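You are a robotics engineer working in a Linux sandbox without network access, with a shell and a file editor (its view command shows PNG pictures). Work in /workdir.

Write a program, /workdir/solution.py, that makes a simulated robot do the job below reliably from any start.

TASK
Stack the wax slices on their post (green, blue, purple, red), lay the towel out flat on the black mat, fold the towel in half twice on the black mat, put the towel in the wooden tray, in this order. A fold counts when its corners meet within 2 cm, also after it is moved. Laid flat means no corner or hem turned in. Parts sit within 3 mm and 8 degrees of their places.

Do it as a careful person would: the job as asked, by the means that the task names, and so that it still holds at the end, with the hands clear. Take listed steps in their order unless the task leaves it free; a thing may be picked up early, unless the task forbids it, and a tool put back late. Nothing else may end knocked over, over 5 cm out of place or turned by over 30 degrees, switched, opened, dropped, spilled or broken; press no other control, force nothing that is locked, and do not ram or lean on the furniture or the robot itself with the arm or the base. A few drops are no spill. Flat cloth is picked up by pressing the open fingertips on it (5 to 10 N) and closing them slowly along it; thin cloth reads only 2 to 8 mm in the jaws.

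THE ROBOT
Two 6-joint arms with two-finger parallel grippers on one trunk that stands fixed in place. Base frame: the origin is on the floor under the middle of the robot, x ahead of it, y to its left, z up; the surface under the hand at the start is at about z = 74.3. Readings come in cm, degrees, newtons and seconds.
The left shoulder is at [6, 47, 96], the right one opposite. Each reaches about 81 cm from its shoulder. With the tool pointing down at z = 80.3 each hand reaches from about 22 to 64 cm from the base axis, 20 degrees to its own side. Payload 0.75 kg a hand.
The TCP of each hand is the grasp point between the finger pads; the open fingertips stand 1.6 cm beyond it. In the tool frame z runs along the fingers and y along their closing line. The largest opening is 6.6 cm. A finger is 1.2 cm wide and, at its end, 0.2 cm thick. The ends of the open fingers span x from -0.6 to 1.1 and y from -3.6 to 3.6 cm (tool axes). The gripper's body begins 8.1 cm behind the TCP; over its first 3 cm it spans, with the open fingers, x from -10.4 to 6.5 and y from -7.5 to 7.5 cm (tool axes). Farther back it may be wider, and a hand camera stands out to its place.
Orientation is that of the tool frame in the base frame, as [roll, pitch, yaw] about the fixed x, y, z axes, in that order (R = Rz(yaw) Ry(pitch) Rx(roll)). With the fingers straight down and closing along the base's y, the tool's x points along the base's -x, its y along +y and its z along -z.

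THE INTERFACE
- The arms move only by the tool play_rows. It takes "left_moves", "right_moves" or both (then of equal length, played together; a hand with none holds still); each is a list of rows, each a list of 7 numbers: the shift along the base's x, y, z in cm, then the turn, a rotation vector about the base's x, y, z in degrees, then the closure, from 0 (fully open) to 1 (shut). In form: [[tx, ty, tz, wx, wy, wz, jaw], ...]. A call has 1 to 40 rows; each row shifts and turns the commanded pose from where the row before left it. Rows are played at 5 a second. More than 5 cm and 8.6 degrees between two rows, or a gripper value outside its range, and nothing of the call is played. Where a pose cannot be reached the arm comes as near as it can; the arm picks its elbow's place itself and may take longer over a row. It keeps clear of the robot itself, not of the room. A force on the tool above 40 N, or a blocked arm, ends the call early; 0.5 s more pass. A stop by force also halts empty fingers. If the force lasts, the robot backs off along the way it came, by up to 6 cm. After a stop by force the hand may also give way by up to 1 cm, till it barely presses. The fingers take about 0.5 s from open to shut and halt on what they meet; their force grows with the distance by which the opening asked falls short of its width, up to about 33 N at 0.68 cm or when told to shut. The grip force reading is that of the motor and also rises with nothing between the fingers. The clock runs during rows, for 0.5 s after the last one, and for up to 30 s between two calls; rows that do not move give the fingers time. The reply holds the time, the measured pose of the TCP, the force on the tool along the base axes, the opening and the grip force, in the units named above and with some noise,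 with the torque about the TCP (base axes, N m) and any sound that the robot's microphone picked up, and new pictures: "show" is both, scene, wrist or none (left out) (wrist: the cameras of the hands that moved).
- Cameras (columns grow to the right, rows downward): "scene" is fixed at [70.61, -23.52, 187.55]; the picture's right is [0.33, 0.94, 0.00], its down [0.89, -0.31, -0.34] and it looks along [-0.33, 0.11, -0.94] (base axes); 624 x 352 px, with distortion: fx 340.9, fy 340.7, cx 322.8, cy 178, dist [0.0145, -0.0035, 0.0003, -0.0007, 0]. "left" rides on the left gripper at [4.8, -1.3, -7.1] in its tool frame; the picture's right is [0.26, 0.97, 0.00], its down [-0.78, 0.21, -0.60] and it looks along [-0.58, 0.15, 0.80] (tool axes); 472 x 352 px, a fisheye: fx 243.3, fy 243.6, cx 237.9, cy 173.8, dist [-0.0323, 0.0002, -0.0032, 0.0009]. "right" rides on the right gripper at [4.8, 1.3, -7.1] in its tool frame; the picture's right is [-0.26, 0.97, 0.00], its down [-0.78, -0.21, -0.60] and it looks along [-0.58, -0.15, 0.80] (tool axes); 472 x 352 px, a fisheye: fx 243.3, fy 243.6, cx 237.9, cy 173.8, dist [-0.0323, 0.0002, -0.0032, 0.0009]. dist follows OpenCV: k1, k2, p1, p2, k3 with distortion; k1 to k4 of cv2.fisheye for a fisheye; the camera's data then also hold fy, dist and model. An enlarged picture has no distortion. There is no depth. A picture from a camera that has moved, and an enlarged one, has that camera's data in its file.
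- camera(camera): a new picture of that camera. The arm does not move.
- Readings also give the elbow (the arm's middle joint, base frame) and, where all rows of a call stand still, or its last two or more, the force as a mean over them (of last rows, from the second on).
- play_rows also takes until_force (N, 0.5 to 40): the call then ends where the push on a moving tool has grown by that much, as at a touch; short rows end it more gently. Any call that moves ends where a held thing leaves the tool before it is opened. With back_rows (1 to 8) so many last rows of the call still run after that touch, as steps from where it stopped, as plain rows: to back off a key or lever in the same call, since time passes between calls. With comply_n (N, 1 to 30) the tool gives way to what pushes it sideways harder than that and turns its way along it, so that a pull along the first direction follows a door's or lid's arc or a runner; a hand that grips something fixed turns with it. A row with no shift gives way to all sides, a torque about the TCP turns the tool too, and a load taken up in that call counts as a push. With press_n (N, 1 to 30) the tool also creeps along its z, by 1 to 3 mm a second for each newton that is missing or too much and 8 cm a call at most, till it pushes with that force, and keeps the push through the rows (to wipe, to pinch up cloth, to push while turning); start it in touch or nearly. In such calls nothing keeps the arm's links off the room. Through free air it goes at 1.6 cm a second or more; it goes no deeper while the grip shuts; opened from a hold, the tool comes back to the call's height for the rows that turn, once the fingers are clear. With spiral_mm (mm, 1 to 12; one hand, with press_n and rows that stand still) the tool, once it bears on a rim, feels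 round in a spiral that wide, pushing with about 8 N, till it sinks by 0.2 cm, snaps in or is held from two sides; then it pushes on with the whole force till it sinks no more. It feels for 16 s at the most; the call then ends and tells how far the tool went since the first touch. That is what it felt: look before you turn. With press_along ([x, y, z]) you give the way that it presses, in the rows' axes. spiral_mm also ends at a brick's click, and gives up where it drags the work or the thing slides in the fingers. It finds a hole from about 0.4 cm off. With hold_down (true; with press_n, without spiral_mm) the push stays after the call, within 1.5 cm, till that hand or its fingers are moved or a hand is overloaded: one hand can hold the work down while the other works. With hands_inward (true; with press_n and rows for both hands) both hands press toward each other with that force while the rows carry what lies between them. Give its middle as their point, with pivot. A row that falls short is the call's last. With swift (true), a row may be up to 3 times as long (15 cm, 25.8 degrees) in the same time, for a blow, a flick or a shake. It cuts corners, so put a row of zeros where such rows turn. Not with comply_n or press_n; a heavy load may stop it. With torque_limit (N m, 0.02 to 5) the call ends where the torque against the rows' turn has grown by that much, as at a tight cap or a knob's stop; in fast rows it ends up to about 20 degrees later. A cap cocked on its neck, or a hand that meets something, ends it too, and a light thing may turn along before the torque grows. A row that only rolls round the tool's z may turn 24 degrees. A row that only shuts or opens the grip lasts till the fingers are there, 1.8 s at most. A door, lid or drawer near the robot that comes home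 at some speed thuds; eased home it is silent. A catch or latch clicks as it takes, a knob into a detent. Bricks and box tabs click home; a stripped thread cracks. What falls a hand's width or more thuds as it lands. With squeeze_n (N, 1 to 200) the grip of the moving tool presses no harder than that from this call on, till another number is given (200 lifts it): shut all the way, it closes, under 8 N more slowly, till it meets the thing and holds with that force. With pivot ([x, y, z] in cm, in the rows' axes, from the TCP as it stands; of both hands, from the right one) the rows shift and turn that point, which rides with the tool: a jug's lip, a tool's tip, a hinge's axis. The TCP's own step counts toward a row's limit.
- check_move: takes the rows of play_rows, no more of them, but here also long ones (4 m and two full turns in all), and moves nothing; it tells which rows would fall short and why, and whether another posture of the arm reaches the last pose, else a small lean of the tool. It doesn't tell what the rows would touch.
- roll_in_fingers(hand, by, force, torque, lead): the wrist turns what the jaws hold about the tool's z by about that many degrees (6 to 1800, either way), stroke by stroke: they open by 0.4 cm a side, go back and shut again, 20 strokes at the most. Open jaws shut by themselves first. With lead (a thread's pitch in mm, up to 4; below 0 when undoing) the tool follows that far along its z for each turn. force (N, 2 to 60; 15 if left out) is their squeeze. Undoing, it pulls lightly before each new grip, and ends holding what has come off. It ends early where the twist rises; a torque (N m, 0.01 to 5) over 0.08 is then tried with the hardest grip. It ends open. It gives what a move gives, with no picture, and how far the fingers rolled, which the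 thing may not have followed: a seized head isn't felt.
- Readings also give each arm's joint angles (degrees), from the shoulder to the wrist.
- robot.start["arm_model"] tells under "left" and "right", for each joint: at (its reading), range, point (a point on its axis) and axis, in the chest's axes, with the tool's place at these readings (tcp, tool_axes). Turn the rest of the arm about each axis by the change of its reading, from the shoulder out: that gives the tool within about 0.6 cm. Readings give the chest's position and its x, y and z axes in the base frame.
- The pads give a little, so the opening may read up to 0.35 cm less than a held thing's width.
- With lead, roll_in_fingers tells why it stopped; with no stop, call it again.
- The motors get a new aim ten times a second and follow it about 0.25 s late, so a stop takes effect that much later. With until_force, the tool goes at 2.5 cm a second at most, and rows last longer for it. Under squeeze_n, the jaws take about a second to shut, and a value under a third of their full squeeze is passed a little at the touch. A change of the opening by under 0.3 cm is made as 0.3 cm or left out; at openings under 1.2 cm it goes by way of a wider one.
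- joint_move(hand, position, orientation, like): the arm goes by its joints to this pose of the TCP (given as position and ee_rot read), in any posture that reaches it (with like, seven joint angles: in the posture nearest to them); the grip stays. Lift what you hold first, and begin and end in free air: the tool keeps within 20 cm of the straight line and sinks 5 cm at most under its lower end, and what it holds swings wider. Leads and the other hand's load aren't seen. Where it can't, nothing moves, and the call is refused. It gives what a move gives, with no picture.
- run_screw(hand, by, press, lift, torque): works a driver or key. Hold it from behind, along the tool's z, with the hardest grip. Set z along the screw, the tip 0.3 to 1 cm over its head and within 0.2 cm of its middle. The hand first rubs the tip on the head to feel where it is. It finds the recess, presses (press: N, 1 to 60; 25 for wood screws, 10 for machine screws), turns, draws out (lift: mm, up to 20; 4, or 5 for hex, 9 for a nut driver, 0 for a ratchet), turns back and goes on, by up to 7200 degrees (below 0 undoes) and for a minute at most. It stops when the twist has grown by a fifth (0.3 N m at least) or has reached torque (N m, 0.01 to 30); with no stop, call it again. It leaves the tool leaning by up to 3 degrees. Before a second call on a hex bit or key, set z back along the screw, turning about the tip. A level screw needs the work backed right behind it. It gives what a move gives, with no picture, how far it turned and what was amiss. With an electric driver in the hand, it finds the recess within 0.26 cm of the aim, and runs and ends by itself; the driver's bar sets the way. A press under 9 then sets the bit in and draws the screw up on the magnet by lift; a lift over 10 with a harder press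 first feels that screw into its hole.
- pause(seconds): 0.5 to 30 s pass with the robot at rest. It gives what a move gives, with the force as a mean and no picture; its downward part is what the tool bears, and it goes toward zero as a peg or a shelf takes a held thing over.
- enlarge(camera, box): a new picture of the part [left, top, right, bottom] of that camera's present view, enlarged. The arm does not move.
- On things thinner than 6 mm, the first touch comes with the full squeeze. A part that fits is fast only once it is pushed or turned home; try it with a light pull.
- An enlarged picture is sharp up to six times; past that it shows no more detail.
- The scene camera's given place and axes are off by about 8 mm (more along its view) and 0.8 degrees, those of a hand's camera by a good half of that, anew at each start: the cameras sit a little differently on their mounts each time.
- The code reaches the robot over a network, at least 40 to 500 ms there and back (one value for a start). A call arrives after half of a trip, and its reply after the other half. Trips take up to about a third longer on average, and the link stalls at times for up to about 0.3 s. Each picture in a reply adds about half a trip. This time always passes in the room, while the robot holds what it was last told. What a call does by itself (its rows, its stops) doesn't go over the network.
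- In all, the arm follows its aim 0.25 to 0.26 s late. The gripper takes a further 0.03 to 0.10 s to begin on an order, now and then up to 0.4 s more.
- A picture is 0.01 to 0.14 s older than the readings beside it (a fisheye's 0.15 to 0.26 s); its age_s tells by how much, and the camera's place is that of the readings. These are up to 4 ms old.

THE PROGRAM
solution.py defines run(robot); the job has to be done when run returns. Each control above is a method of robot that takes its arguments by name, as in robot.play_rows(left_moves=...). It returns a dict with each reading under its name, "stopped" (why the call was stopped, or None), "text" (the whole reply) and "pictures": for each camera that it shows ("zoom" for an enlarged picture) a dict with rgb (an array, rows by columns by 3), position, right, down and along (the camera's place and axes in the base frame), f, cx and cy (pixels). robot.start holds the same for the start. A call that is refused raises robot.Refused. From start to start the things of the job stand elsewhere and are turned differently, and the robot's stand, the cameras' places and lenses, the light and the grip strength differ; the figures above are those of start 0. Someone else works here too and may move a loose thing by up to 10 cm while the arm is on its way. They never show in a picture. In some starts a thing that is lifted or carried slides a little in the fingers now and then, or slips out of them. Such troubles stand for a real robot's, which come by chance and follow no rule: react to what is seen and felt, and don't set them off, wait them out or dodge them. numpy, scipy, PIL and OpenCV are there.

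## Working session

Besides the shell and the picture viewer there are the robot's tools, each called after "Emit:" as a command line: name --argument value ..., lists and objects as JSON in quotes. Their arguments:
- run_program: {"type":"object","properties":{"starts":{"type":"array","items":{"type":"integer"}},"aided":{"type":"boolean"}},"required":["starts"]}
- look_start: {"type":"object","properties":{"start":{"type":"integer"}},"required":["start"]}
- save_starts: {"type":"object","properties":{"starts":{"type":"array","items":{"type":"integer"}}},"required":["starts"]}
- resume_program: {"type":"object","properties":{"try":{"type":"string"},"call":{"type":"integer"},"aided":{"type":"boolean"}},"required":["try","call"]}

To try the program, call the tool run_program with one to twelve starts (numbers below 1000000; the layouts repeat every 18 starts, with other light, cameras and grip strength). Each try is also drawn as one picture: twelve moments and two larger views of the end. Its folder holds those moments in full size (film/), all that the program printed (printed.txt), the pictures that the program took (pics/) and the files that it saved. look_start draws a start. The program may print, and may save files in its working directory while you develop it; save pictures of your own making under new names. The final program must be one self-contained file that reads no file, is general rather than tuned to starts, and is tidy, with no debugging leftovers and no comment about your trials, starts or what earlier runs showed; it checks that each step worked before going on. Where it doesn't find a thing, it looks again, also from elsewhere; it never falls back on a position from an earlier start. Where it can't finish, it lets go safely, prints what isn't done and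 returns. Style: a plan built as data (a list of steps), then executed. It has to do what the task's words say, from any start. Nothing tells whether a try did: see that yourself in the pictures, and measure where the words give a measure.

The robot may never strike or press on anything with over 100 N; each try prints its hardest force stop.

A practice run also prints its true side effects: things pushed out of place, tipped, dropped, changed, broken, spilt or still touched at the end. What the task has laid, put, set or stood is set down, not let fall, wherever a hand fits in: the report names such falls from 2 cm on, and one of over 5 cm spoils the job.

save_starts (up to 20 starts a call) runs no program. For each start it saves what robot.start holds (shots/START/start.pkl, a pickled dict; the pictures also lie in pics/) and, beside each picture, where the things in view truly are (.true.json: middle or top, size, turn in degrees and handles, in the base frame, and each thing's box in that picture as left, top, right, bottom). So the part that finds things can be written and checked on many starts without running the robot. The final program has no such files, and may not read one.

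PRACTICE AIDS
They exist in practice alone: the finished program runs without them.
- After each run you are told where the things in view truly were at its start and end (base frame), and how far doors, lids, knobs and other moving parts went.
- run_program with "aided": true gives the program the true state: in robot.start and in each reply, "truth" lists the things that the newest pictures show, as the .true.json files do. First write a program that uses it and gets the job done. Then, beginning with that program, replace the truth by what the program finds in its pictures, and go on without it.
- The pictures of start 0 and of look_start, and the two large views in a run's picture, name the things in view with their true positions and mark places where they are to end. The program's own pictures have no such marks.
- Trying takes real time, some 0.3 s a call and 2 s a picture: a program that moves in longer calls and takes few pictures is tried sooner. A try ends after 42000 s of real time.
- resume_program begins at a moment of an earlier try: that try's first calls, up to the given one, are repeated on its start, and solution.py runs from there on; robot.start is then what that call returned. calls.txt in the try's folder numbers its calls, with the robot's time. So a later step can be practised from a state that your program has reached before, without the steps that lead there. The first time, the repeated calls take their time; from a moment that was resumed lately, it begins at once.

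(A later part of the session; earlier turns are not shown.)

```bash
cd /workdir; cat src/b_arms.py
```

```text
# ---------------------------------------------------------------- arms

FULL_OPENING = 6.6
FINGERTIPS = np.array([0.3, 0.0, 1.6])      # the middle between the fingertips, in the tool frame
HAND_BOXES = np.array([[[-1.2, -3.5, -4.0], [1.2, 3.5, 0.0]],          # from FINGERTIPS, in the tool frame
                       [[-2.8, -5.5, -9.7], [2.8, 5.5, -4.0]],
                       [[-10.7, -7.5, -15.0], [6.5, 7.5, -8.7]]])
MAX_ROWS = 40
SPARE_REACH = 1.5


def tool_axes(facing, lean=0.0):
    """Fingers down, closing square to the bearing `facing`, their tips swung toward it by `lean`."""
    return turn(UP * facing) @ turn([0, -lean, 0]) @ np.diag([-1.0, 1.0, -1.0])


class Pose:
    """Place of the middle between the fingertips, axes of the tool and opening of the jaws."""

    def __init__(self, place, axes, opening):
        self.place, self.axes, self.opening = np.array(place, float), axes, opening

    @property
    def tcp(self):
        return self.place - self.axes @ FINGERTIPS

    @property
    def facing(self):
        return bearing(self.axes[:, 1]) - 90

    def but(self, place=None, axes=None, opening=None, shift=(0, 0, 0)):
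        return Pose((self.place if place is None else np.array(place, float)) + shift,
                    self.axes if axes is None else axes,
                    self.opening if opening is None else opening)

    def moved(self, change):
        return self.but(shift=change[:3], axes=turn(change[3:]) @ self.axes)

    def tipped(self, toward, angle):
        """The pose with the fingers swung toward a level direction."""
        return self.but(axes=turn(angle * np.cross(at_height(toward, 0), UP)) @ self.axes)

    def backed(self, distance):
        return self.but(shift=-distance * self.axes[:, 2])

    def clearance(self, points):
        """The least distance from the hand to any of the points."""
        local = ((points - self.place) @ self.axes)[:, None]
        return np.maximum(HAND_BOXES[:, 0] - local, local - HAND_BOXES[:, 1]).max(-1).min()

    def change_from(self, other):
        return np.r_[self.place - other.place, turn_vector(self.axes @ other.axes.T)]


class Arm:
    """One arm: its build, the errors of its readings, and what it was last told."""

    def __init__(self, name, start):
        self.name, self.side = name, 1 if name == "left" else -1
        model = start["arm_model"][name]
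        points = np.array(model["point"], float)
        self.shoulder = points[1] + start["chest position"]
        self.upper, self.fore = length(points[3] - points[1]), length(points[5] - points[3])
        self.tool = length(model["tcp"] - points[5])
        self.joint_errors, self.camera_error = np.zeros(6), np.zeros(3)
        self.update(start)
        camera = View(start["pictures"][name])
        self.camera_place = (camera.position - self.reading.place) @ self.reading.axes
        self.camera_axes = self.reading.axes.T @ camera.axes
        self.command = self.reading.but(opening=FULL_OPENING)

    def update(self, reply):
        axes = Rotation.from_euler("xyz", reply[self.name + "_ee_rot"], degrees=True).as_matrix()
        self.reading = Pose(reply[self.name + "_position"] + axes @ FINGERTIPS, axes,
                            reply[self.name + "_opening"])
        self.force = np.array(reply[self.name + "_wrist_force"], float)

    @property
    def pose(self):
        """Where the fingertips are."""
        return self.to_true(self.reading)

    @property
    def aim(self):
        """Where the fingertips were told to be."""
        return self.to_true(self.command)

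    def take_up_lag(self):
        """Counts further moves from where the hand has really got to."""
        self.command = self.reading.but(opening=self.command.opening)

    def to_true(self, pose):
        return pose.moved(self.jacobian(pose) @ self.joint_errors)

    def to_reading(self, pose):
        guess = pose.moved(-self.jacobian(pose) @ self.joint_errors)
        return pose.moved(-self.jacobian(guess) @ self.joint_errors)

    def outward(self, place):
        """Bearing from the shoulder to a place."""
        return bearing(np.asarray(place[:2]) - self.shoulder[:2])

    def swing(self, pose):
        """How far the hand is turned about the vertical against the arm."""
        return wrap(pose.facing - self.outward(pose.place))

    def wrist(self, pose):
        return pose.tcp - self.tool * pose.axes[:, 2]

    def elbow(self, wrist):
        reach = wrist - self.shoulder
        spread = (self.upper ** 2 + reach @ reach - self.fore ** 2) / (2 * self.upper * length(reach))
        rise = math.asin(unit(reach)[2]) + math.acos(min(spread, 1))
        return self.shoulder + self.upper * (math.cos(rise) * unit(at_height(reach, 0)) + math.sin(rise) * UP)

    def spare_reach(self, pose):
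        """How much farther from the shoulder the wrist could go at its height."""
        reach = self.wrist(pose) - self.shoulder
        lowest = math.radians(10)
        if reach[2] > (self.upper + self.fore) * math.sin(lowest):
            limit = math.sqrt(max((self.upper + self.fore) ** 2 - reach[2] ** 2, 0))
        else:
            drop = self.upper * math.sin(lowest) - reach[2]
            limit = self.upper * math.cos(lowest) + math.sqrt(max(self.fore ** 2 - drop ** 2, 0))
        return limit - length(reach[:2])

    def strain(self, pose, spare=SPARE_REACH):
        """Zero for an easy pose; grows toward a stretched arm, a straight wrist and the last joint's ends."""
        pose = pose.moved(-self.jacobian(pose) @ self.joint_errors)
        wrist, (_, closing, along) = self.wrist(pose), pose.axes.T
        forearm = unit(wrist - self.elbow(wrist))
        hinge = np.cross(forearm, along)
        bend = bearing([forearm @ along, length(hinge)])
        droop = math.degrees(math.asin(np.clip(hinge @ unit(np.cross(UP, forearm)), -1, 1)))
        roll = self.swing(pose) + wrap(bearing([hinge @ closing, np.cross(closing, hinge) @ along]) - self.swing(pose))
        return (max(spare - self.spare_reach(pose), 0) + max(17 - bend, 4 - droop, 0) / 4
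                + max(abs(roll) - 160, abs(self.swing(pose)) - 160, 0) / 8)

    def reaching(self, place, opening, facing=None, lean=0.0, most=90.0, spare=2.5):
        """The pose at a place whose lean is the nearest to `lean` that the arm takes with ease."""
        facing = self.outward(place) if facing is None else facing
        leans = sorted(np.arange(0, max(most, lean) + 1, 2.0), key=lambda angle: abs(angle - lean))
        return self.easiest((Pose(place, tool_axes(facing, angle), opening) for angle in leans), spare)

    def within_reach(self, pose, spare):
        """The pose, tipped from or toward the shoulder as far as it takes to reach it."""
        out = heading(self.outward(pose.place))
        return self.easiest((pose.tipped(out, angle) for angle in sorted(range(-40, 41, 2), key=abs)), spare)

    def easiest(self, poses, spare):
        """The first of the poses that is no strain, else the one that is the least."""
        strains = {}
        for pose in poses:
            strains[pose] = self.strain(pose, spare)
            if strains[pose] == 0:
                break
        return min(strains, key=strains.get)

    def viewing(self, point, distance, swing=0.0, lean=0):
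        """A pose in which the hand's camera has a point at that distance in the free part of its picture."""
        sight = self.camera_place + distance * unit([-0.22, 0, 1])
        turns = (tool_axes(self.outward(point) + swing, angle)
                 for angle in sorted(range(0, 70, 2), key=lambda angle: abs(angle - lean)))
        return self.easiest((Pose(point - axes @ sight, axes, FULL_OPENING) for axes in turns), 3.0)

    def jacobian(self, pose):
        """Shift (cm) and turn (degrees) of the fingertips for one degree of each joint."""
        wrist = self.wrist(pose)
        elbow = self.elbow(wrist)
        across, forearm, along = unit(np.cross(UP, wrist - self.shoulder)), unit(wrist - elbow), pose.axes[:, 2]
        axes = np.array([UP, across, across, forearm, unit(np.cross(forearm, along) + 0.05 * across), along])
        points = np.array([self.shoulder, self.shoulder, elbow, wrist, wrist, wrist])
        return np.vstack([np.radians(np.cross(axes, pose.place - points)).T, axes.T])

    def reading_at(self, view):
        """The reading of the fingertips that belongs to an uncorrected picture of the hand's camera."""
        axes = view.axes @ self.camera_axes.T
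        return Pose(view.position - axes @ self.camera_place, axes, self.reading.opening)

    def camera_at(self, view, pose):
        """A picture with its camera put where it is when the fingertips have the given pose."""
        view = copy.copy(view)
        view.position = pose.place + pose.axes @ (self.camera_place + self.camera_error)
        view.axes = pose.axes @ self.camera_axes
        return view


class Leg:
    """A straight move between two poses that turns the wrist the way its range allows."""

    def __init__(self, arm, start, end):
        self.start, self.end = start, end
        self.spin = UP * (arm.swing(end) - arm.swing(start) + arm.outward(end.place) - arm.outward(start.place))
        self.tip = turn_vector(turn(-self.spin) @ end.axes @ start.axes.T)

    def rows(self, step, spin):
        return max(math.ceil(max(length(self.end.place - self.start.place) / step,
                                 length(self.spin + self.tip) / spin) - 0.01), 1)

    def at(self, part):
        return self.end.but(shift=(part - 1) * (self.end.place - self.start.place),
                            axes=turn(part * self.spin) @ turn(part * self.tip) @ self.start.axes)


def cut_into_rows(paths, step, spin, spare):
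    """The arms' paths, brought within reach, in steps of at most so many centimetres and degrees."""
    tracks = {arm: [arm.aim] for arm in paths}
    for goals in zip(*paths.values()):
        legs = [Leg(arm, tracks[arm][-1], arm.within_reach(goal, spare)) for arm, goal in zip(paths, goals)]
        count = max(leg.rows(step, spin) for leg in legs)
        for track, leg in zip(tracks.values(), legs):
            track += [leg.at(row / count) for row in range(1, count + 1)]
    return {arm: track[1:] for arm, track in tracks.items()}


def fell_short(reply):
    """The number of the row at which a move ended out of reach, or 0."""
    found = re.search(r"out of reach.*?row (\d+)", reply["text"])
    return int(found[1]) if found else 0


class Rig:
    """The robot: plays waypoints as rows and takes pictures with corrected cameras."""

    def __init__(self, robot):
        self.robot = robot
        self.arms = self.left, self.right = Arm("left", robot.start), Arm("right", robot.start)
        self.lenses = {name: View(picture) for name, picture in robot.start["pictures"].items()}
        self.scene_error = np.zeros(6)
        self.mat = None
        self.obstacles = {}

    def follow(self, paths, step=4.0, spin=7.5, **options):
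        """Moves arms through equally long lists of poses; returns why it stopped early, or None."""
        spare = SPARE_REACH
        paths = cut_into_rows(paths, step, spin, spare)
        while any(paths.values()):
            paths = cut_into_rows(paths, 4.7, 8.0, spare)
            reply = self.play({arm: [arm.to_reading(pose) for pose in path[:MAX_ROWS]]
                               for arm, path in paths.items()}, **options)
            short_row = fell_short(reply)
            spare += 1.5 * bool(short_row)
            if reply["stopped"] or spare > 5:
                return reply["stopped"] or "out of reach"
            paths = {arm: path[short_row:] or path[-1:] if short_row else path[MAX_ROWS:]
                     for arm, path in paths.items()}
        return None

    def other(self, arm):
        return self.arms[arm is self.left]

    def clearance(self, pose):
        return min((pose.clearance(points) for points in self.obstacles.values()), default=math.inf)

    def easiest(self, arm, poses):
        """The first of the poses that is no strain and has room, else the one that comes nearest to that."""
        flaws = {}
        for pose in poses:
            flaws[pose] = arm.strain(pose) + max(1.5 - min(self.clearance(pose.backed(d)) for d in (0, 5)), 0)
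            if flaws[pose] == 0:
                break
        return min(flaws, key=flaws.get)

    def go(self, arm, *poses, **options):
        return self.follow({arm: poses}, **options)

    def play(self, commands, **options):
        rows = {}
        for arm, poses in commands.items():
            rows[arm.name + "_moves"] = [
                [*map(float, b.tcp - a.tcp), *map(float, b.change_from(a)[3:]),
                 float(np.clip(1 - b.opening / FULL_OPENING, 0, 1))]
                for a, b in zip([arm.command, *poses], poses)]
        reply = self.robot.play_rows(**rows, **options)
        self.reply = reply
        stopped = reply["stopped"] or fell_short(reply)
        for arm in self.arms:
            arm.update(reply)
        for arm, poses in commands.items():
            arm.command = arm.reading.but(opening=poses[-1].opening) if stopped else poses[-1]
        return reply

    def look(self, arm=None, at=None):
        """A picture of an arm's camera or the scene camera, enlarged round the points `at` if given."""
        name = arm.name if arm else "scene"
        if at is None:
            view = View(self.robot.camera(camera=name)["pictures"][name])
        else:
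            lens = self.lenses[name]
            lens = arm.camera_at(lens, arm.pose) if arm else lens.moved(self.scene_error)
            pixels, size = lens.project(np.reshape(at, (-1, 3))), np.array(lens.rgb.shape[1::-1])
            low = np.clip(pixels.min(0), 0, size - 40)
            box = [*map(int, low), *map(int, np.clip(pixels.max(0), low + 40, size))]
            view = View(self.robot.enlarge(camera=name, box=box)["pictures"]["zoom"])
        if arm is None:
            return view.moved(self.scene_error)
        arm.reading = arm.reading_at(view)
        return arm.camera_at(view, arm.pose)
```

```bash
cd /workdir; cat src/c_calib.py src/d_outline.py
```

```text
# ---------------------------------------------------------------- the mat and the calibration on it

MAT_TOP = 74.3
TABLE_TOP = 74.0
MAT_SIZE = (44.0, 45.0)
FINGER_APEXES = np.array([[0.5, -3.35, 0.0], [0.5, 3.35, 0.0]])     # from FINGERTIPS, jaws open


class Failure(Exception):
    """A step cannot be finished."""


def brightness(rgb):
    return rgb.astype(np.float32).mean(-1)


def find_mat(view):
    """The dark rectangle of the mat's size that has bright table along all its edges, or None."""
    cell, band = 0.5, 1.5
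    top = TopView(view, (0, -70), (110, 70), MAT_TOP, cell)
    shade = np.log(brightness(top.rgb) + 10)
    grid = np.stack(np.meshgrid(*[np.arange(-70, 71) * cell] * 2, indexing="ij"), -1)
    best, mat = 0.25, None
    for yaw in range(-42, 45, 3):
        shape = Rectangle((0, 0), MAT_SIZE, yaw)
        away, local = shape.outside(grid), shape.local(grid) / MAT_SIZE
        contrasts = []
        for normal in ([1, 0], [-1, 0], [0, 1], [0, -1]):
            edge = (local @ normal >= np.abs(local).max(-1)) & (np.abs(away) < band)
            outer, inner = edge & (away > 0), edge & (away <= 0)
            kernel = np.float32(outer / outer.sum() - inner / inner.sum())
            contrasts.append(np.minimum(cv2.filter2D(shade, -1, kernel), 0.8))
        score = (np.mean(contrasts, 0) + np.sort(contrasts, 0)[1]) / 2
        if score.max() > best:
            best, mat = score.max(), Rectangle(top.xy.reshape(-1, 2)[score.argmax()], MAT_SIZE, yaw)
    return mat


def align_with_mat(view, mat, reaches, doubt):
    """The change of a camera's pose that lays the mat's edges onto its picture, or None."""
    grey = brightness(view.rgb)
    spots = np.linspace(0.03, 0.97, 60)[:, None]
    ends = list(zip(mat.corners, np.roll(mat.corners, -1, 0)))
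    points = np.array([at_height(p, MAT_TOP) for a, b in ends for p in a + spots * (b - a)])
    along = np.repeat([at_height(unit(b - a), 0) for a, b in ends], len(spots), 0)
    inside = [[at_height(mat.point((x, y)), MAT_TOP) for x in range(-15, 16, 2)] for y in range(-15, 16, 2)]
    black = max(np.percentile(sample(grey, view.project(inside)), 75), 5)
    change = np.zeros(6)
    for reach in reaches:
        now = view.moved(change)
        pixels = now.project(points)
        normal = (now.project(points + 0.1 * along) - pixels)[:, ::-1] * [-1, 1]
        normal /= np.maximum(np.linalg.norm(normal, axis=1, keepdims=True), 1e-9)
        steps = np.arange(-reach, reach + 0.1, 0.25)

        def shade(offset):
            return sample(grey, pixels[:, None] + (steps + offset)[:, None] * normal[:, None]) / black

        is_edge = (np.abs(shade(-2.5) - 1) < 0.35) & (np.abs(shade(-6) - 1) < 0.35) & (shade(2.5) > 1.45)
        rise = (shade(0.75) - shade(-0.75)) * is_edge
        good = rise.max(1) > 0.15
        found = (pixels + steps[rise.argmax(1), None] * normal)[good]

        def misfit(x):
            return np.r_[((view.moved(x).project(points[good]) - found) * normal[good]).sum(1),
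                         0.4 * x / np.repeat(doubt, 3)]

        change = least_squares(misfit, change, loss="cauchy", f_scale=max(reach / 10, 0.4)).x
    fitting = np.flatnonzero(good)[np.abs(misfit(change)[:-6]) < 0.7]
    return change if np.sort(np.bincount(fitting // len(spots), minlength=4))[1] >= 12 else None


def camera_error_from_fingers(view, pose):
    """How far a hand's camera sits off its given place, from the open fingertips seen against the mat."""
    apexes = pose.place + FINGER_APEXES @ pose.axes.T
    grey = cv2.GaussianBlur(brightness(view.rgb), (0, 0), 0.8)
    window = np.stack(np.meshgrid(np.arange(-40, 40, 0.25), np.arange(-45, 55, 0.25)), -1)
    found = []
    for pixel in view.project(apexes):
        patch = sample(grey, pixel + window)
        blobs, _ = ndimage.label(patch < 0.72 * np.median(patch[:160]))
        from_below = np.bincount(blobs[-20:].ravel(), minlength=2)[1:]
        finger = (pixel + window)[blobs == from_below.argmax() + 1]
        if from_below.max() == 0:
            return None
        found.append(finger[finger[:, 1] <= finger[:, 1].min() + 0.5].mean(0) - [0, 1])
    fit = least_squares(lambda x: (view.project(apexes - pose.axes @ x) - found).ravel(), np.zeros(3))
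    return fit.x if np.abs(fit.fun).max() < 1.5 and length(fit.x) < 2.2 else None


def fit_joint_errors(mat, sightings):
    """Sets the arms' joint errors from (arm, reading, pose seen) triples; returns the mat as they see it."""
    arms = list(dict.fromkeys(arm for arm, _, _ in sightings))

    def misfit(x):
        shift, spin, errors = at_height(x, 0), x[2] * UP, x[3:].reshape(-1, 6)
        rows = [x[:3] / [1.5, 1.5, 0.7], (errors / [1.0, 0.7, 1.0, 3.0, 2.0, 2.5]).ravel()]
        for arm, reading, seen in sightings:
            lever = seen.place - at_height(mat.middle, 0)
            error = seen.change_from(reading) + np.r_[shift + np.cross(np.radians(spin), lever), spin]
            rows.append((arm.jacobian(reading) @ errors[arms.index(arm)] - error) / np.repeat([0.3, 0.6], 3))
        return np.concatenate(rows)

    x = least_squares(misfit, np.zeros(3 + 6 * len(arms)), loss="soft_l1", f_scale=2.0).x
    for arm, errors in zip(arms, x[3:].reshape(-1, 6)):
        arm.joint_errors = errors
    return Rectangle(mat.middle + x[:2], MAT_SIZE, mat.yaw + x[2])


def rest_pose(arm):
    """Beside the table's near edge, out of the scene camera's way."""
    return arm.reaching(arm.shoulder + [23, 14 if arm.side > 0 else 5, 4], FULL_OPENING)


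def calibrate(rig):
    """Finds the mat, and on it the errors of the cameras and the joints."""
    rig.follow({arm: [rest_pose(arm)] for arm in rig.arms})
    scene = rig.look()
    mat = find_mat(scene)
    if mat is None:
        raise Failure("the black mat is not to be seen")
    sightings = []
    for arm in rig.arms:
        out = heading(arm.outward(mat.middle))
        shots = []
        for back, height, lean, swing in ((12, 25, 0, 0), (9, 20, 20, 15), (17, 15, 0, -10), (19, 24, 0, 10)):
            place = at_height(mat.middle - back * out, MAT_TOP + height)
            paths = {other: [rest_pose(other)] for other in rig.arms}
            paths[arm] = [arm.reaching(place, FULL_OPENING, bearing(out) + swing, lean)]
            rig.follow({a: [p[0].but(shift=2 * UP), p[0], p[0], p[0]] for a, p in paths.items()})
            shots.append((rig.look(arm), arm.reading))
        errors = [e for e in (camera_error_from_fingers(*shot) for shot in shots) if e is not None]
        if errors:
            arm.camera_error = np.median(errors, 0)
        for view, reading in shots:
            view = arm.camera_at(view, reading)
            change = align_with_mat(view, mat, (40, 25, 12, 5, 3), (1.5, 6.0))
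            if change is not None:
                view = view.moved(change)
                seen = arm.reading_at(view)
                sightings.append((arm, reading, seen.but(shift=-seen.axes @ arm.camera_error)))
    rig.mat = fit_joint_errors(mat, sightings)
    change = align_with_mat(scene, rig.mat, (12, 5, 3), (0.7, 0.5))
    if change is not None:
        rig.scene_error = change


# ---------------------------------------------------------------- seeing the towel and the tray

TOWEL_LENGTH, TOWEL_WIDTH = 36.0, 28.0
CLOTH_TOP = MAT_TOP + 0.4
TRAY_FLOOR, TRAY_RIM = 74.5, 76.4


def yellowness(rgb):
    """About 0.5 on the towel, 0.3 on wood and 0 on what is grey."""
    red, green, blue = cv2.split(cv2.GaussianBlur(rgb.astype(np.float32), (0, 0), 0.8))
    return (np.minimum(red, green) - blue) / (np.maximum(red, green) + 4)


def largest_outline(top, mask, side=4.8):
    """The outline, as base x and y, of the largest patch of a top view's mask, or None."""
    mask = cv2.morphologyEx(np.uint8(mask), cv2.MORPH_OPEN, np.ones((3, 3), np.uint8))
    contours, _ = cv2.findContours(mask, cv2.RETR_EXTERNAL, cv2.CHAIN_APPROX_NONE)
    contour = max(contours, key=cv2.contourArea, default=None)
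    if contour is None or cv2.contourArea(contour) * top.cell ** 2 < 15:
        return None
    return Outline(top.low + top.cell * contour[:, 0, ::-1], side)


def fit_line(points):
    """Middle, direction and scatter of points along a line."""
    middle = points.mean(0)
    _, spread, (along, _) = np.linalg.svd(points - middle, full_matrices=False)
    return middle, along * math.copysign(1, along @ (points[-1] - points[0])), spread[1] / len(points) ** 0.5


class Corner:
    """A tip of an outline; neatness is near 1 where it is sharp and square, with straight sides."""

    def __init__(self, sides):
        self.place = sides[0][0]
        lines = [fit_line(side[4:]) for side in sides]
        self.edges = [along for _, along, _ in lines]
        self.inward = unit(sum(self.edges))
        self.angle = math.degrees(math.acos(np.clip(self.edges[0] @ self.edges[1], -1, 1)))
        self.neatness = 0.0
        if 50 < self.angle < 130:
            reach = np.linalg.solve(np.column_stack(self.edges) * [1, -1], lines[1][0] - lines[0][0])
            meeting = lines[0][0] + reach[0] * self.edges[0]
            blunt = np.linalg.norm(np.vstack(sides) - meeting, axis=1).min()
            self.neatness = math.exp(-((self.angle - 87) / 18) ** 2 - (blunt / 0.9) ** 2
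                                     - (max(scatter for _, _, scatter in lines) / 0.22) ** 2)
            if blunt < 0.6:
                self.place = meeting


class Outline:
    """A closed outline on a level plane, with its tips and the smallest rectangle round it."""

    STEP = 0.15

    def __init__(self, points, side):
        points = ndimage.gaussian_filter1d(points, 1.0, axis=0, mode="wrap")
        run = np.r_[0, np.cumsum(np.linalg.norm(np.diff(points, axis=0), axis=1))]
        self.points = np.column_stack([np.interp(np.arange(0, run[-1], self.STEP), run, c) for c in points.T])
        self.area = cv2.contourArea(np.float32(self.points))
        middle, size, yaw = cv2.minAreaRect(np.float32(self.points))
        self.box = Rectangle(middle, sorted(size)[::-1], wrap(yaw + 90 * (size[1] > size[0]), 180))
        ahead, behind = (np.roll(self.points, n, 0) - self.points for n in (-14, 14))
        bend = wrap(np.degrees(np.arctan2(*ahead.T) - np.arctan2(*-behind.T)))
        bend *= np.sign(bend.sum())
        tips = np.flatnonzero((bend > 30) & (bend == ndimage.maximum_filter1d(bend, 31, mode="wrap")))
        steps = np.arange(round(side / self.STEP))
        self.corners = [Corner([self.points.take(i + way * steps, 0, mode="wrap") for way in (-1, 1)]) for i in tips]

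    def depth(self, point):
        """How far a point lies inside the outline."""
        return cv2.pointPolygonTest(np.float32(self.points), tuple(map(float, point)), True)

    def corner_like(self, tip, inward, within):
        """The place of the nearest corner to `tip` that points the same way, or None."""
        places = [c.place for c in self.corners if length(c.place - tip) < within and c.inward @ inward > 0.75]
        return min(places, key=lambda place: length(place - tip), default=None)

    def edge_like(self, spot, inward, within):
        """Where a line through `spot` enters the outline, or None if that is not near the spot."""
        along, across = ((self.points - spot) @ [[inward[0], -inward[1]], [inward[1], inward[0]]]).T
        depths = along[(np.abs(across) < 0.6) & (np.abs(along) < within)]
        return spot + np.percentile(depths, 25) * inward if depths.size else None


def towel_in(view, low, high, z, cell=0.15, side=4.8):
    top = TopView(view, low, high, z, cell)
    return largest_outline(top, (sample(yellowness(view.rgb), top.pixels) > 0.385) & (top.rgb[..., 0] > 70), side)


def tray_in(view, mat):
    top = TopView(view, mat.middle + [-40, -68], mat.middle + [35, -10], TRAY_RIM, 0.25)
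    shade = sample(yellowness(view.rgb), top.pixels)
    towel = ndimage.binary_dilation(shade > 0.385, iterations=3)
    return largest_outline(top, (shade > 0.22) & ~towel & top.seen)
```

```bash
cd /workdir; cat src/e_slices.py; cat dev/e11.py; cat dev/dbg.py dev/keys.py dev/resume.py
```

```text
# ---------------------------------------------------------------- seeing the slices and their post

SLICE_RADIUS, SLICE_HEIGHT = 1.45, 1.2
FOOT_RADIUS, FOOT_RIM, POST_HEIGHT = 3.8, 1.3, 9.5

# hue and its spread in degrees, radius of the bore, and height over the table of the step that it rests on
Slice = namedtuple("Slice", "colour hue spread bore seat")
SLICES = (Slice("green", 137, 30, 1.10, 1.5), Slice("blue", 222, 24, 0.98, 3.3),
          Slice("purple", 277, 26, 0.86, 5.1), Slice("red", 0, 14, 0.74, 6.9))


def colour_of(view, wax):
    """The saturation, where a picture has a slice's hue, and its brightness."""
    rgb = cv2.GaussianBlur(np.float32(view.rgb), (0, 0), 0.8)
    grey = rgb[(np.ptp(rgb, axis=-1) < 0.2 * rgb.max(-1)) & (rgb.max(-1) < 250)].sum(0) + 1
    hue, saturation, value = cv2.split(cv2.cvtColor(rgb * (grey.mean() / grey), cv2.COLOR_RGB2HSV))
    return np.maximum(saturation - 6 / (value + 1), 0) * (np.abs(wrap(hue - wax.hue)) < wax.spread), value


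def find_slice(view, wax, area):
    """The middle of the underside of a slice that lies on the table within a rectangle, or None."""
    best, place = 1.6, None
    borders, _ = cv2.findContours(np.uint8(colour_of(view, wax)[0] > 0.16), cv2.RETR_EXTERNAL, cv2.CHAIN_APPROX_NONE)
    for border in (border for border in borders if len(border) > 12):
        rim = np.float32(view.on_level(border[:, 0], TABLE_TOP + 0.7 * SLICE_HEIGHT)[:, :2])
        centre, radius = cv2.minEnclosingCircle(rim)
        roundness = cv2.contourArea(cv2.convexHull(rim)) / max(radius, SLICE_RADIUS) ** 2
        if radius < 1.7 * SLICE_RADIUS and roundness > best and area.outside(centre) < 0:
            best, place = roundness, at_height(centre, TABLE_TOP)
    return place


def find_post(view, area):
    """Where a dark disc of the size of the post's foot stands on the bright table within a rectangle, or None."""
    cell = 0.2
    top = TopView(view, area.corners.min(0) - 5, area.corners.max(0) + 5, TABLE_TOP + FOOT_RIM, cell)
    shade = np.log(np.float32(top.rgb.max(-1)) + 10)
    x, y = np.meshgrid(*[np.arange(-25, 26) * cell] * 2)
    away, sector = np.hypot(x, y) - FOOT_RADIUS, np.degrees(np.arctan2(y, x)) % 360 // 30
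    contrasts = []
    for i in range(12):
        outer, inner = ((sector == i) & (np.abs(away - offset) < 0.3) for offset in (0.5, -0.4))
        contrasts.append(np.clip(cv2.filter2D(shade, -1, np.float32(outer / outer.sum() - inner / inner.sum())), 0, 0.3))
    score = np.mean(contrasts, 0) * top.seen * (area.outside(top.xy) < 0)
    return at_height(top.xy.reshape(-1, 2)[score.argmax()], TABLE_TOP) if score.max() > 0.15 else None


def fit_circles(view, image, rough, edges, reach, step):
    """The middle of level circles at which an image changes by `step` or more, given roughly, or None.

    Each edge is a radius with the sign of the change outward.
    """
    spokes = np.array([at_height(heading(angle), 0) for _ in edges for angle in range(0, 360, 4)])
    radii, signs = np.repeat(edges, len(spokes) // len(edges), 0).T

    def rise(middles, offsets, width):
        outer, inner = (sample(image, view.project(middles + spokes * (radii + offsets + side)[..., None]))
                        for side in (width, -width))
        return signs * (outer - inner) * (np.minimum(outer, inner) > 0)

    grid = rough + np.array([[[x, y, 0]] for x, y in itertools.product(np.linspace(-reach, reach, 21), repeat=2)])
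    middle = grid[np.clip(rise(grid, 0, 0.12 * reach), 0, 4 * step).sum(1).argmax(), 0]
    for band in (0.25 * reach, 0.15 * reach, 0.08):
        offsets = np.arange(-band, band, 0.005)[:, None]
        rises = rise(middle, offsets, 0.04)
        good = rises.max(0) > step
        pixels = view.project(middle + spokes * (radii[:, None] + offsets[rises.argmax(0)]))[good]

        def misfit(x):
            return np.r_[np.linalg.norm(view.on_level(pixels, x[2]) - x, axis=1) - radii[good], 0.03 * (x - rough)]

        middle = least_squares(misfit, middle, loss="cauchy", f_scale=band / 5).x
    return middle if np.sum(np.abs(misfit(middle)) < 0.04) > 0.3 * len(spokes) else None


def fit_slice(view, wax, rough):
    """The middle of a slice's underside, given roughly, from the edges of its upper face, or None."""
    saturation, value = colour_of(view, wax)
    face = fit_circles(view, 1 + np.sqrt(saturation * value), rough + SLICE_HEIGHT * UP,
                       [(SLICE_RADIUS - 0.01, -1), (wax.bore, 1)], 1.1, 0.8)
    return None if face is None else face - SLICE_HEIGHT * UP


def fit_post(view, rough):
    """The middle of the post's underside, given roughly, from the rim of its foot, or None."""
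    shade = np.log(cv2.GaussianBlur(brightness(view.rgb), (0, 0), 0.8) + 10)
    rim = fit_circles(view, shade, rough + FOOT_RIM * UP, [(FOOT_RADIUS, 1)], 2.0, 0.12)
    return None if rim is None else rim - FOOT_RIM * UP
def around(p,r,h=0): return [p+[a,b,z] for a in (-r,r) for b in (-r,r) for z in (0,h)]
def tpost(): return np.array(TRUTH['stepped ring post']['centre'])-[0,0,4.72]
def tring(near):
    o=min(TRUTH['rings'],key=lambda o:length(o['centre']-near)); return np.array(o['centre']),o['tilt']
def see(rig,arm,wax,label):
    held=arm.pose.place+.5*UP
    v=rig.look(arm,at=around(held,2.0)+around(tpost()+UP,4.4))
    r,tilt=tring(held); p=tpost()
    s=slice_in(v,wax,held[2]); f=fit_post(v,p)
    print('SEE',label,wax.colour,'ring-post',r-p,'tilt',tilt,'post',p,TRUTH['stepped ring post']['tilt'],'inhand',(r-arm.pose.place)@arm.pose.axes,'| vis',s and f is not None and s.middle-f,s and s.tilt,s and round(s.match,2))
    return r-p
def run(robot):
    robot=Spy(robot); rig=Rig(robot); n=which(rig.lenses['scene']); arm=rig.left
    calibrate(rig); print('mat'); park(rig)
    rig.look(at=[at_height(rig.mat.middle+[a,b],74) for a in (-27,8) for b in (20,62)])
    places=[np.array(o['centre']) for o in TRUTH['rings']]
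    rig.go(arm,*[arm.viewing(np.mean(places+[tpost()],0),32)]*3); rig.look(arm)
    squeeze=(8,14,25)[n%3]
    for k,(wax,place) in enumerate(zip(SLICES,places)):
        print('STEP',wax.colour)
        rig.obstacles['post']=np.array([tpost()+z*UP for z in (2,4,6,8,9.5)]+[tpost()+at_height(3.8*heading(a),1.2) for a in range(0,360,20)])
        if 'washing tub' in TRUTH:
            t=TRUTH['washing tub']; R=Rectangle(t['centre'],(21,21),t['yaw'])
            rig.obstacles['tub']=np.array([at_height(a+(b-a)*s,79) for a,b in zip(R.corners,np.roll(R.corners,1,0)) for s in np.linspace(0,1,12)])
        for attempt in range(3):
            pose=rig.easiest(arm,(Pose(at_height(place,74.3),tool_axes(arm.outward(place)+s),5.2) for s in sorted(range(-135,136,15),key=abs)))
            hover(rig,{arm:pose},9); rig.look(arm); new,_=tring(place)
            if length(new-place)>1: print('MOVED',place,new); place=new; continue
            goal=pose
            for h in (2.2,0):
                rig.go(arm,*[goal.but(shift=h*UP)]*2,step=2.5); arm.take_up_lag()
                v=rig.look(arm,at=around(place,3.2)); s=slice_in(v,wax,74.6); print('PRE',h,place,tring(place),s)
                if s: goal=goal.but(place=at_height(s.middle,74.3))
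            rig.go(arm,*[arm.aim.but(opening=0)]*2,squeeze_n=squeeze)
            rig.look(arm,at=around(place,3.2))
            if arm.reading.opening>2: break
            place=tring(place)[0]
        p=tpost(); over=Pose(p+14*UP,tool_axes(arm.outward(p)),0)
        rig.go(arm,arm.aim.but(shift=3*UP),arm.aim.but(shift=13*UP),over,over,over,step=3); arm.take_up_lag()
        off=see(rig,arm,wax,'high')
        def move(height,**o):
            goal=over.but(place=arm.pose.place-off+(height+.6)*UP)
            st=rig.go(arm,goal,goal,**o); arm.take_up_lag(); return st
        for i in range(4):
            move(10.9-.2*i,step=1.5); off=see(rig,arm,wax,'tip')
            if length(off[:2])<.12: break
        for height in (8.2,6.2,4.2,2.2,0.6):
            st=move(height,step=.5,until_force=9); off=see(rig,arm,wax,f'down{height}')
            for tries in range(3):
                if off[2]-.6<height+.5 or off[2]-.6<(2.2,4.1,6.1,8.1)[k]: break
                if (n//3+tries)%2: rig.go(arm,*[arm.aim]*3,press_n=4,spiral_mm=3)
                else: rig.go(arm,*[arm.aim.but(shift=at_height(.45*heading(a),0)) for a in (0,180,0,90,270,90)],arm.aim,step=.3,press_n=3)
                arm.take_up_lag(); off=see(rig,arm,wax,'spiral' if (n//3+tries)%2 else 'wiggle')
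            if off[2]-.6>height+.5: break
        rig.go(arm,arm.aim.but(shift=.2*UP),*[arm.aim.but(opening=4.6,shift=.3*UP)]*3)
        see(rig,arm,wax,'open')
        rig.go(arm,*[arm.aim.but(place=at_height(arm.aim.place,87))]*2,step=3)
        rig.look(arm,at=around(tpost(),4.4,9.5))
        side=Pose(at_height(tpost()[:2]-5*heading(over.facing),86.5),tool_axes(over.facing,25),6.6)
        rig.go(arm,side,side,side); rig.look(arm,at=around(tpost(),4.4,9.5))
        print('END',wax.colour,[(np.array(o['centre'])-tpost(),o['tilt']) for o in TRUTH['rings']],tpost())
    rig.go(arm,*[arm.viewing(tpost()+4*UP,22,0,56)]*3); rig.look(arm,at=around(tpost(),4.4,9.5))
    park(rig); rig.look(at=around(tpost(),4.4,9.5))


import time, builtins, pickle
np.set_printoptions(precision=2, suppress=True, linewidth=200)
_log=open('log.txt','w'); _t0=time.time(); _rec=open('rec.pkl','wb'); _n=[0]; TRUTH={}
def print(*a,**k):
    builtins.print(*a,**k,file=_log,flush=True)
class Spy:
    def __init__(s,robot): s._r=robot; s.start=robot.start; s.Refused=robot.Refused; s.calls=0; s.note(robot.start)
    def note(s,r):
        rings=[o for o in r.get('truth') or [] if 'slice' in o['name']]
        if rings: TRUTH['rings']=rings
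        for o in r.get('truth') or []: TRUTH[o['name']]=o
    def __getattr__(s,name):
        def call(**k):
            r=getattr(s._r,name)(**k); s.calls+=1; s.note(r); return r
        return call
_play=Rig.play
def play(self,commands,**o):
    before={a.name:(a.command.__dict__,a.reading.__dict__) for a in commands}
    s=_play(self,commands,**o); r=self.reply
    extra=[l for l in r['text'].split('\n') if not l.startswith(('left_','right_','chest','time_s','left joints','right joints','stops so far'))]
    for a,p in commands.items():
        print(f"  #{self.robot.calls} t={r['time_s']} rt={time.time()-_t0:.0f} {a.name[0]} n={len(p)} at {a.pose.place} f={a.pose.facing:.0f} l={math.degrees(math.acos(min(1,-a.pose.axes[2,2]))):.0f} err {a.reading.change_from(p[-1])} F {a.force} op {a.reading.opening} gf {r[a.name+'_gripper_force']}",o or '',extra or '')
        pickle.dump(dict(kind='move',arm=a.name,before=before[a.name],cmds=[q.__dict__ for q in p],read=a.reading.__dict__,opts=o,stopped=s['stopped'],force=a.force,q=r[a.name+'_joint angles']),_rec)
    save_state(self)
    return s
_st=open('state.pkl','wb')
def save_state(rig):
    if not _st.tell():
        s=dict(rig.robot.start); s['pictures']={k:dict(p,rgb=np.zeros(np.shape(p['rgb']),np.uint8)) for k,p in s['pictures'].items()}; pickle.dump(s,_st)
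    m=getattr(rig,'mat',None)
    pickle.dump(dict(call=rig.robot.calls,scene_error=rig.scene_error,mat=m and (m.middle,m.yaw),extra=getattr(rig,'extra',None),
        arms={a.name:dict(joint_errors=a.joint_errors,camera_error=a.camera_error,command=a.command.__dict__) for a in rig.arms}),_st); _st.flush()
Rig.play=play
_look=Rig.look
def look(self,arm=None,at=None):
    v=_look(self,arm,at); _n[0]+=1
    d=dict(v.__dict__); d['rgb']=cv2.imencode('.png',v.rgb[...,::-1])[1]
    t=TRUTH.get('towel',{})
    print(f"  #{self.robot.calls} view {_n[0]}",arm.name if arm else 'scene',t.get('own_corners',''),t.get('lies_open',''),t.get('top_z',''))
    import inspect
    pickle.dump(dict(kind='view',n=_n[0],arm=arm and arm.name,view=d,pose=arm and arm.pose.__dict__,truth=copy.deepcopy(TRUTH),by=[f.function for f in inspect.stack(0)[1:4]]),_rec); _rec.flush()
    return v
Rig.look=look

KEYS={3: [72.68, 6.81, 186.36], 8: [53.11, -9.88, 191.68], 5: [70.25, -8.72, 191.34], 17: [66.33, 10.28, 190.46], 9: [47.03, -22.7, 194.85], 2: [61.46, 19.45, 192.19], 11: [63.34, -16.46, 193.34], 13: [29.78, -3.14, 195.43], 6: [9.45, 20.78, 186.25], 14: [75.6, -10.71, 186.87], 7: [43.03, -17.59, 199.75], 0: [70.61, -23.52, 187.55], 10: [60.6, -12.03, 190.9], 15: [76.7, -10.87, 189.35], 12: [51.52, -3.46, 190.41], 16: [72.47, -18.41, 185.35], 4: [67.86, -2.03, 191.82], 1: [52.81, -13.32, 194.13]}
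def which(view):
    return min(KEYS,key=lambda k:length(view.position-KEYS[k]))

_START={'stopped': None, 'text': 'time_s: 0.0\nleft_position: [38.45, 27.92, 107.63]\nleft_ee_rot: [179.4, -1.0, 179.8]\nleft_wrist_force: [-0.3, 0.3, -1.0]\nleft_torque: [-0.02, -0.01, -0.03]\nleft_opening: 6.6\nleft_gripper_force: 0.1\nleft_joint angles: [30.5, 4.2, 0.0, 81.8, 0.0, 95.2, 30.3]\nleft_elbow: [13.0, 42.9, 125.49]\nright_position: [28.31, -5.55, 107.31]\nright_ee_rot: [-178.9, -0.6, -179.7]\nright_wrist_force: [-0.1, -0.8, 0.3]\nright_torque: [0.03, 0.0, -0.01]\nright_opening: 6.6\nright_gripper_force: 0.1\nright_joint angles: [61.7, 25.5, 0.0, 51.6, 0.1, 104.3, 61.3]\nright_elbow: [14.7, -30.89, 120.49]\nchest position: [-0.02, 0.01, 96.02]\nchest axes: [[1.0, 0.0, 0.0], [0.0, 1.0, 0.0], [0.0, 0.0, 1.0]]', 'time_s': 0.0, 'left_position': [38.45, 27.92, 107.63], 'left_ee_rot': [179.4, -1.0, 179.8], 'left_wrist_force': [-0.3, 0.3, -1.0], 'left_torque': [-0.02, -0.01, -0.03], 'left_opening': 6.6, 'left_gripper_force': 0.1, 'left_joint angles': [30.5, 4.2, 0.0, 81.8, 0.0, 95.2, 30.3], 'left_elbow': [13.0, 42.9, 125.49], 'right_position': [28.31, -5.55, 107.31], 'right_ee_rot': [-178.9, -0.6, -179.7], 'right_wrist_force': [-0.1, -0.8, 0.3], 'right_torque': [0.03, 0.0, -0.01], 'right_opening': 6.6, 'right_gripper_force': 0.1, 'right_joint angles': [61.7, 25.5, 0.0, 51.6, 0.1, 104.3, 61.3], 'right_elbow': [14.7, -30.89, 120.49], 'chest position': [-0.02, 0.01, 96.02], 'chest axes': [[1.0, 0.0, 0.0], [0.0, 1.0, 0.0], [0.0, 0.0, 1.0]], 'pictures': {'scene': {'position': ('na', [72.47, -18.41, 185.35]), 'right': ('na', [0.1248, 0.9922, 0.0]), 'down': ('na', [0.9357, -0.1177, -0.3326]), 'along': ('na', [-0.33, 0.0415, -0.9431]), 'f': 395.7, 'cx': 322.8, 'cy': 178.0, 'fy': 395.4, 'dist':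 ('na', [0.0145, -0.0035, 0.0003, -0.0007, 0.0]), 'model': 'radial', 'age_s': 0.076, 'rgb': ('nd', (352, 624, 3))}, 'right': {'position': ('na', [23.58, -4.24, 114.48]), 'right': ('na', [0.2503, 0.968, -0.0199]), 'down': ('na', [0.7821, -0.1901, 0.5935]), 'along': ('na', [0.5707, -0.1641, -0.8046]), 'f': 243.3, 'cx': 237.9, 'cy': 173.8, 'fy': 243.6, 'dist': ('na', [-0.0323, 0.0002, -0.0032, 0.0009]), 'model': 'fisheye', 'age_s': 0.208, 'rgb': ('nd', (352, 472, 3))}, 'left': {'position': ('na', [33.72, 26.51, 114.77]), 'right': ('na', [-0.2529, 0.9674, 0.0151]), 'down': ('na', [0.7851, 0.1961, 0.5875]), 'along': ('na', [0.5654, 0.1605, -0.8091]), 'f': 243.3, 'cx': 237.9, 'cy': 173.8, 'fy': 243.6, 'dist': ('na', [-0.0323, 0.0002, -0.0032, 0.0009]), 'model': 'fisheye', 'age_s': 0.212, 'rgb': ('nd', (352, 472, 3))}}, 'arm_model': {'left': {'at': [30.47, 4.16, 0.01, 81.84, 0.01, 95.18, 30.26], 'range': [[-175.0, 175.0], [-104.0, 70.0], [0.0, 0.0], [2.0, 178.0], [-175.0, 175.0], [-105.0, 126.0], [-175.0, 175.0]], 'point': [[6.0, 47.0, -4.8], [6.0, 47.0, 0.0], [6.0, 47.0, 0.0], [12.99, 42.89, 29.49], [30.19, 32.77, 30.89], [38.79, 27.71, 31.58], [38.6, 27.82, 21.11]], 'axis': [[0.0, 0.0, -1.0], [0.5071, 0.8619, 0.0], [0.0, 0.0, 0.0], [0.5071, 0.8619, 0.0], [-0.8598, 0.5059, -0.0698], [0.5071, 0.8619, -0.0001], [0.0178, -0.0104, 0.9998]], 'slides': [False, False, False, False, False, False, False], 'tcp': [38.44, 27.92, 11.61], 'tool_axes': [[-0.9999, 0.0028, 0.017], [0.0029, 0.9999, 0.0103], [-0.017, 0.0104, -0.9998]]}, 'right': {'at': [61.71, 25.45, 0.0, 51.58, 0.07, 104.26, 61.34], 'range': [[-175.0, 175.0], [-104.0, 70.0], [0.0, 0.0], [2.0, 178.0], [-175.0, 175.0], [-105.0, 126.0], [-175.0, 175.0]], 'point': [[6.0, -47.0, -4.8], [6.0, -47.0, 0.0], [6.0, -47.0, 0.0], [14.66,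 -30.91, 24.53], [23.89, -13.75, 29.02], [28.51, -5.17, 31.26], [28.39, -5.37, 20.79]], 'axis': [[0.0, 0.0, 1.0], [-0.8806, 0.4739, 0.0], [0.0, 0.0, 0.0], [-0.8806, 0.4739, 0.0], [0.4618, 0.8581, 0.2245], [-0.8807, 0.4737, 0.0011], [-0.0117, -0.0193, -0.9997]], 'slides': [False, False, False, False, False, False, False], 'tcp': [28.29, -5.55, 11.3], 'tool_axes': [[-0.9999, -0.0058, 0.011], [-0.006, 0.9998, -0.0192], [-0.0109, -0.0193, -0.9998]]}}}
_STATE={'scene_error': ('na', [-0.59, -0.76, -0.11, 0.14, -0.4, -0.03]), 'mat': [('na', [48.53, -15.42]), -0.5193464784815395], 'arms': {'left': {'joint_errors': ('na', [-0.79, -0.44, -0.06, 0.43, -1.1, 3.27]), 'camera_error': ('na', [-0.09, 0.09, -0.005]), 'command': {'place': ('na', [29.537053982412687, 60.98012848722116, 101.79513687248486]), 'axes': ('na', [[-0.9125596621663722, -0.40842117137025985, -0.020664214559024823], [-0.40803915797332224, 0.9127370241628011, -0.020375727787170478], [0.027182872313623513, -0.01016225855700966, -0.9995788212811442]]), 'opening': 6.6}}, 'right': {'joint_errors': ('na', [-1.53, -0.34, -0.52, 2.34, 2.5, -1.49]), 'camera_error': ('na', [-0.74, -0.28500000000000003, 0.69]), 'command': {'place': ('na', [55.34247406504049, -25.17548354231825, 76.77372605820025]), 'axes': ('na', [[-0.27704453535715473, -0.94290018059731, 0.1848934148592069], [-0.8339896409297094, 0.33153448677436126, 0.4410738746527558], [-0.47718717947014483, -0.03200208600734523, -0.8782188008921845]]), 'opening': 0.0}}}}
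def _un(o):
    if isinstance(o,tuple): return np.zeros(o[1],np.uint8) if o[0]=='nd' else np.array(o[1])
    if isinstance(o,dict): return {k:_un(v) for k,v in o.items()}
    return [_un(v) for v in o] if isinstance(o,list) else o
def resumed(robot):
    now=robot.start; robot=Spy(robot); robot.start=_un(_START); robot.calls=40; rig=Rig(robot); s=_un(_STATE)
    rig.scene_error=s['scene_error']
    for a in rig.arms:
        a.__dict__.update(s['arms'][a.name]); a.command=Pose(**a.command); a.update(now)
    rig.mat=Rectangle(s['mat'][0],MAT_SIZE,s['mat'][1]); rig.extra=s.get('extra')
    return rig
```

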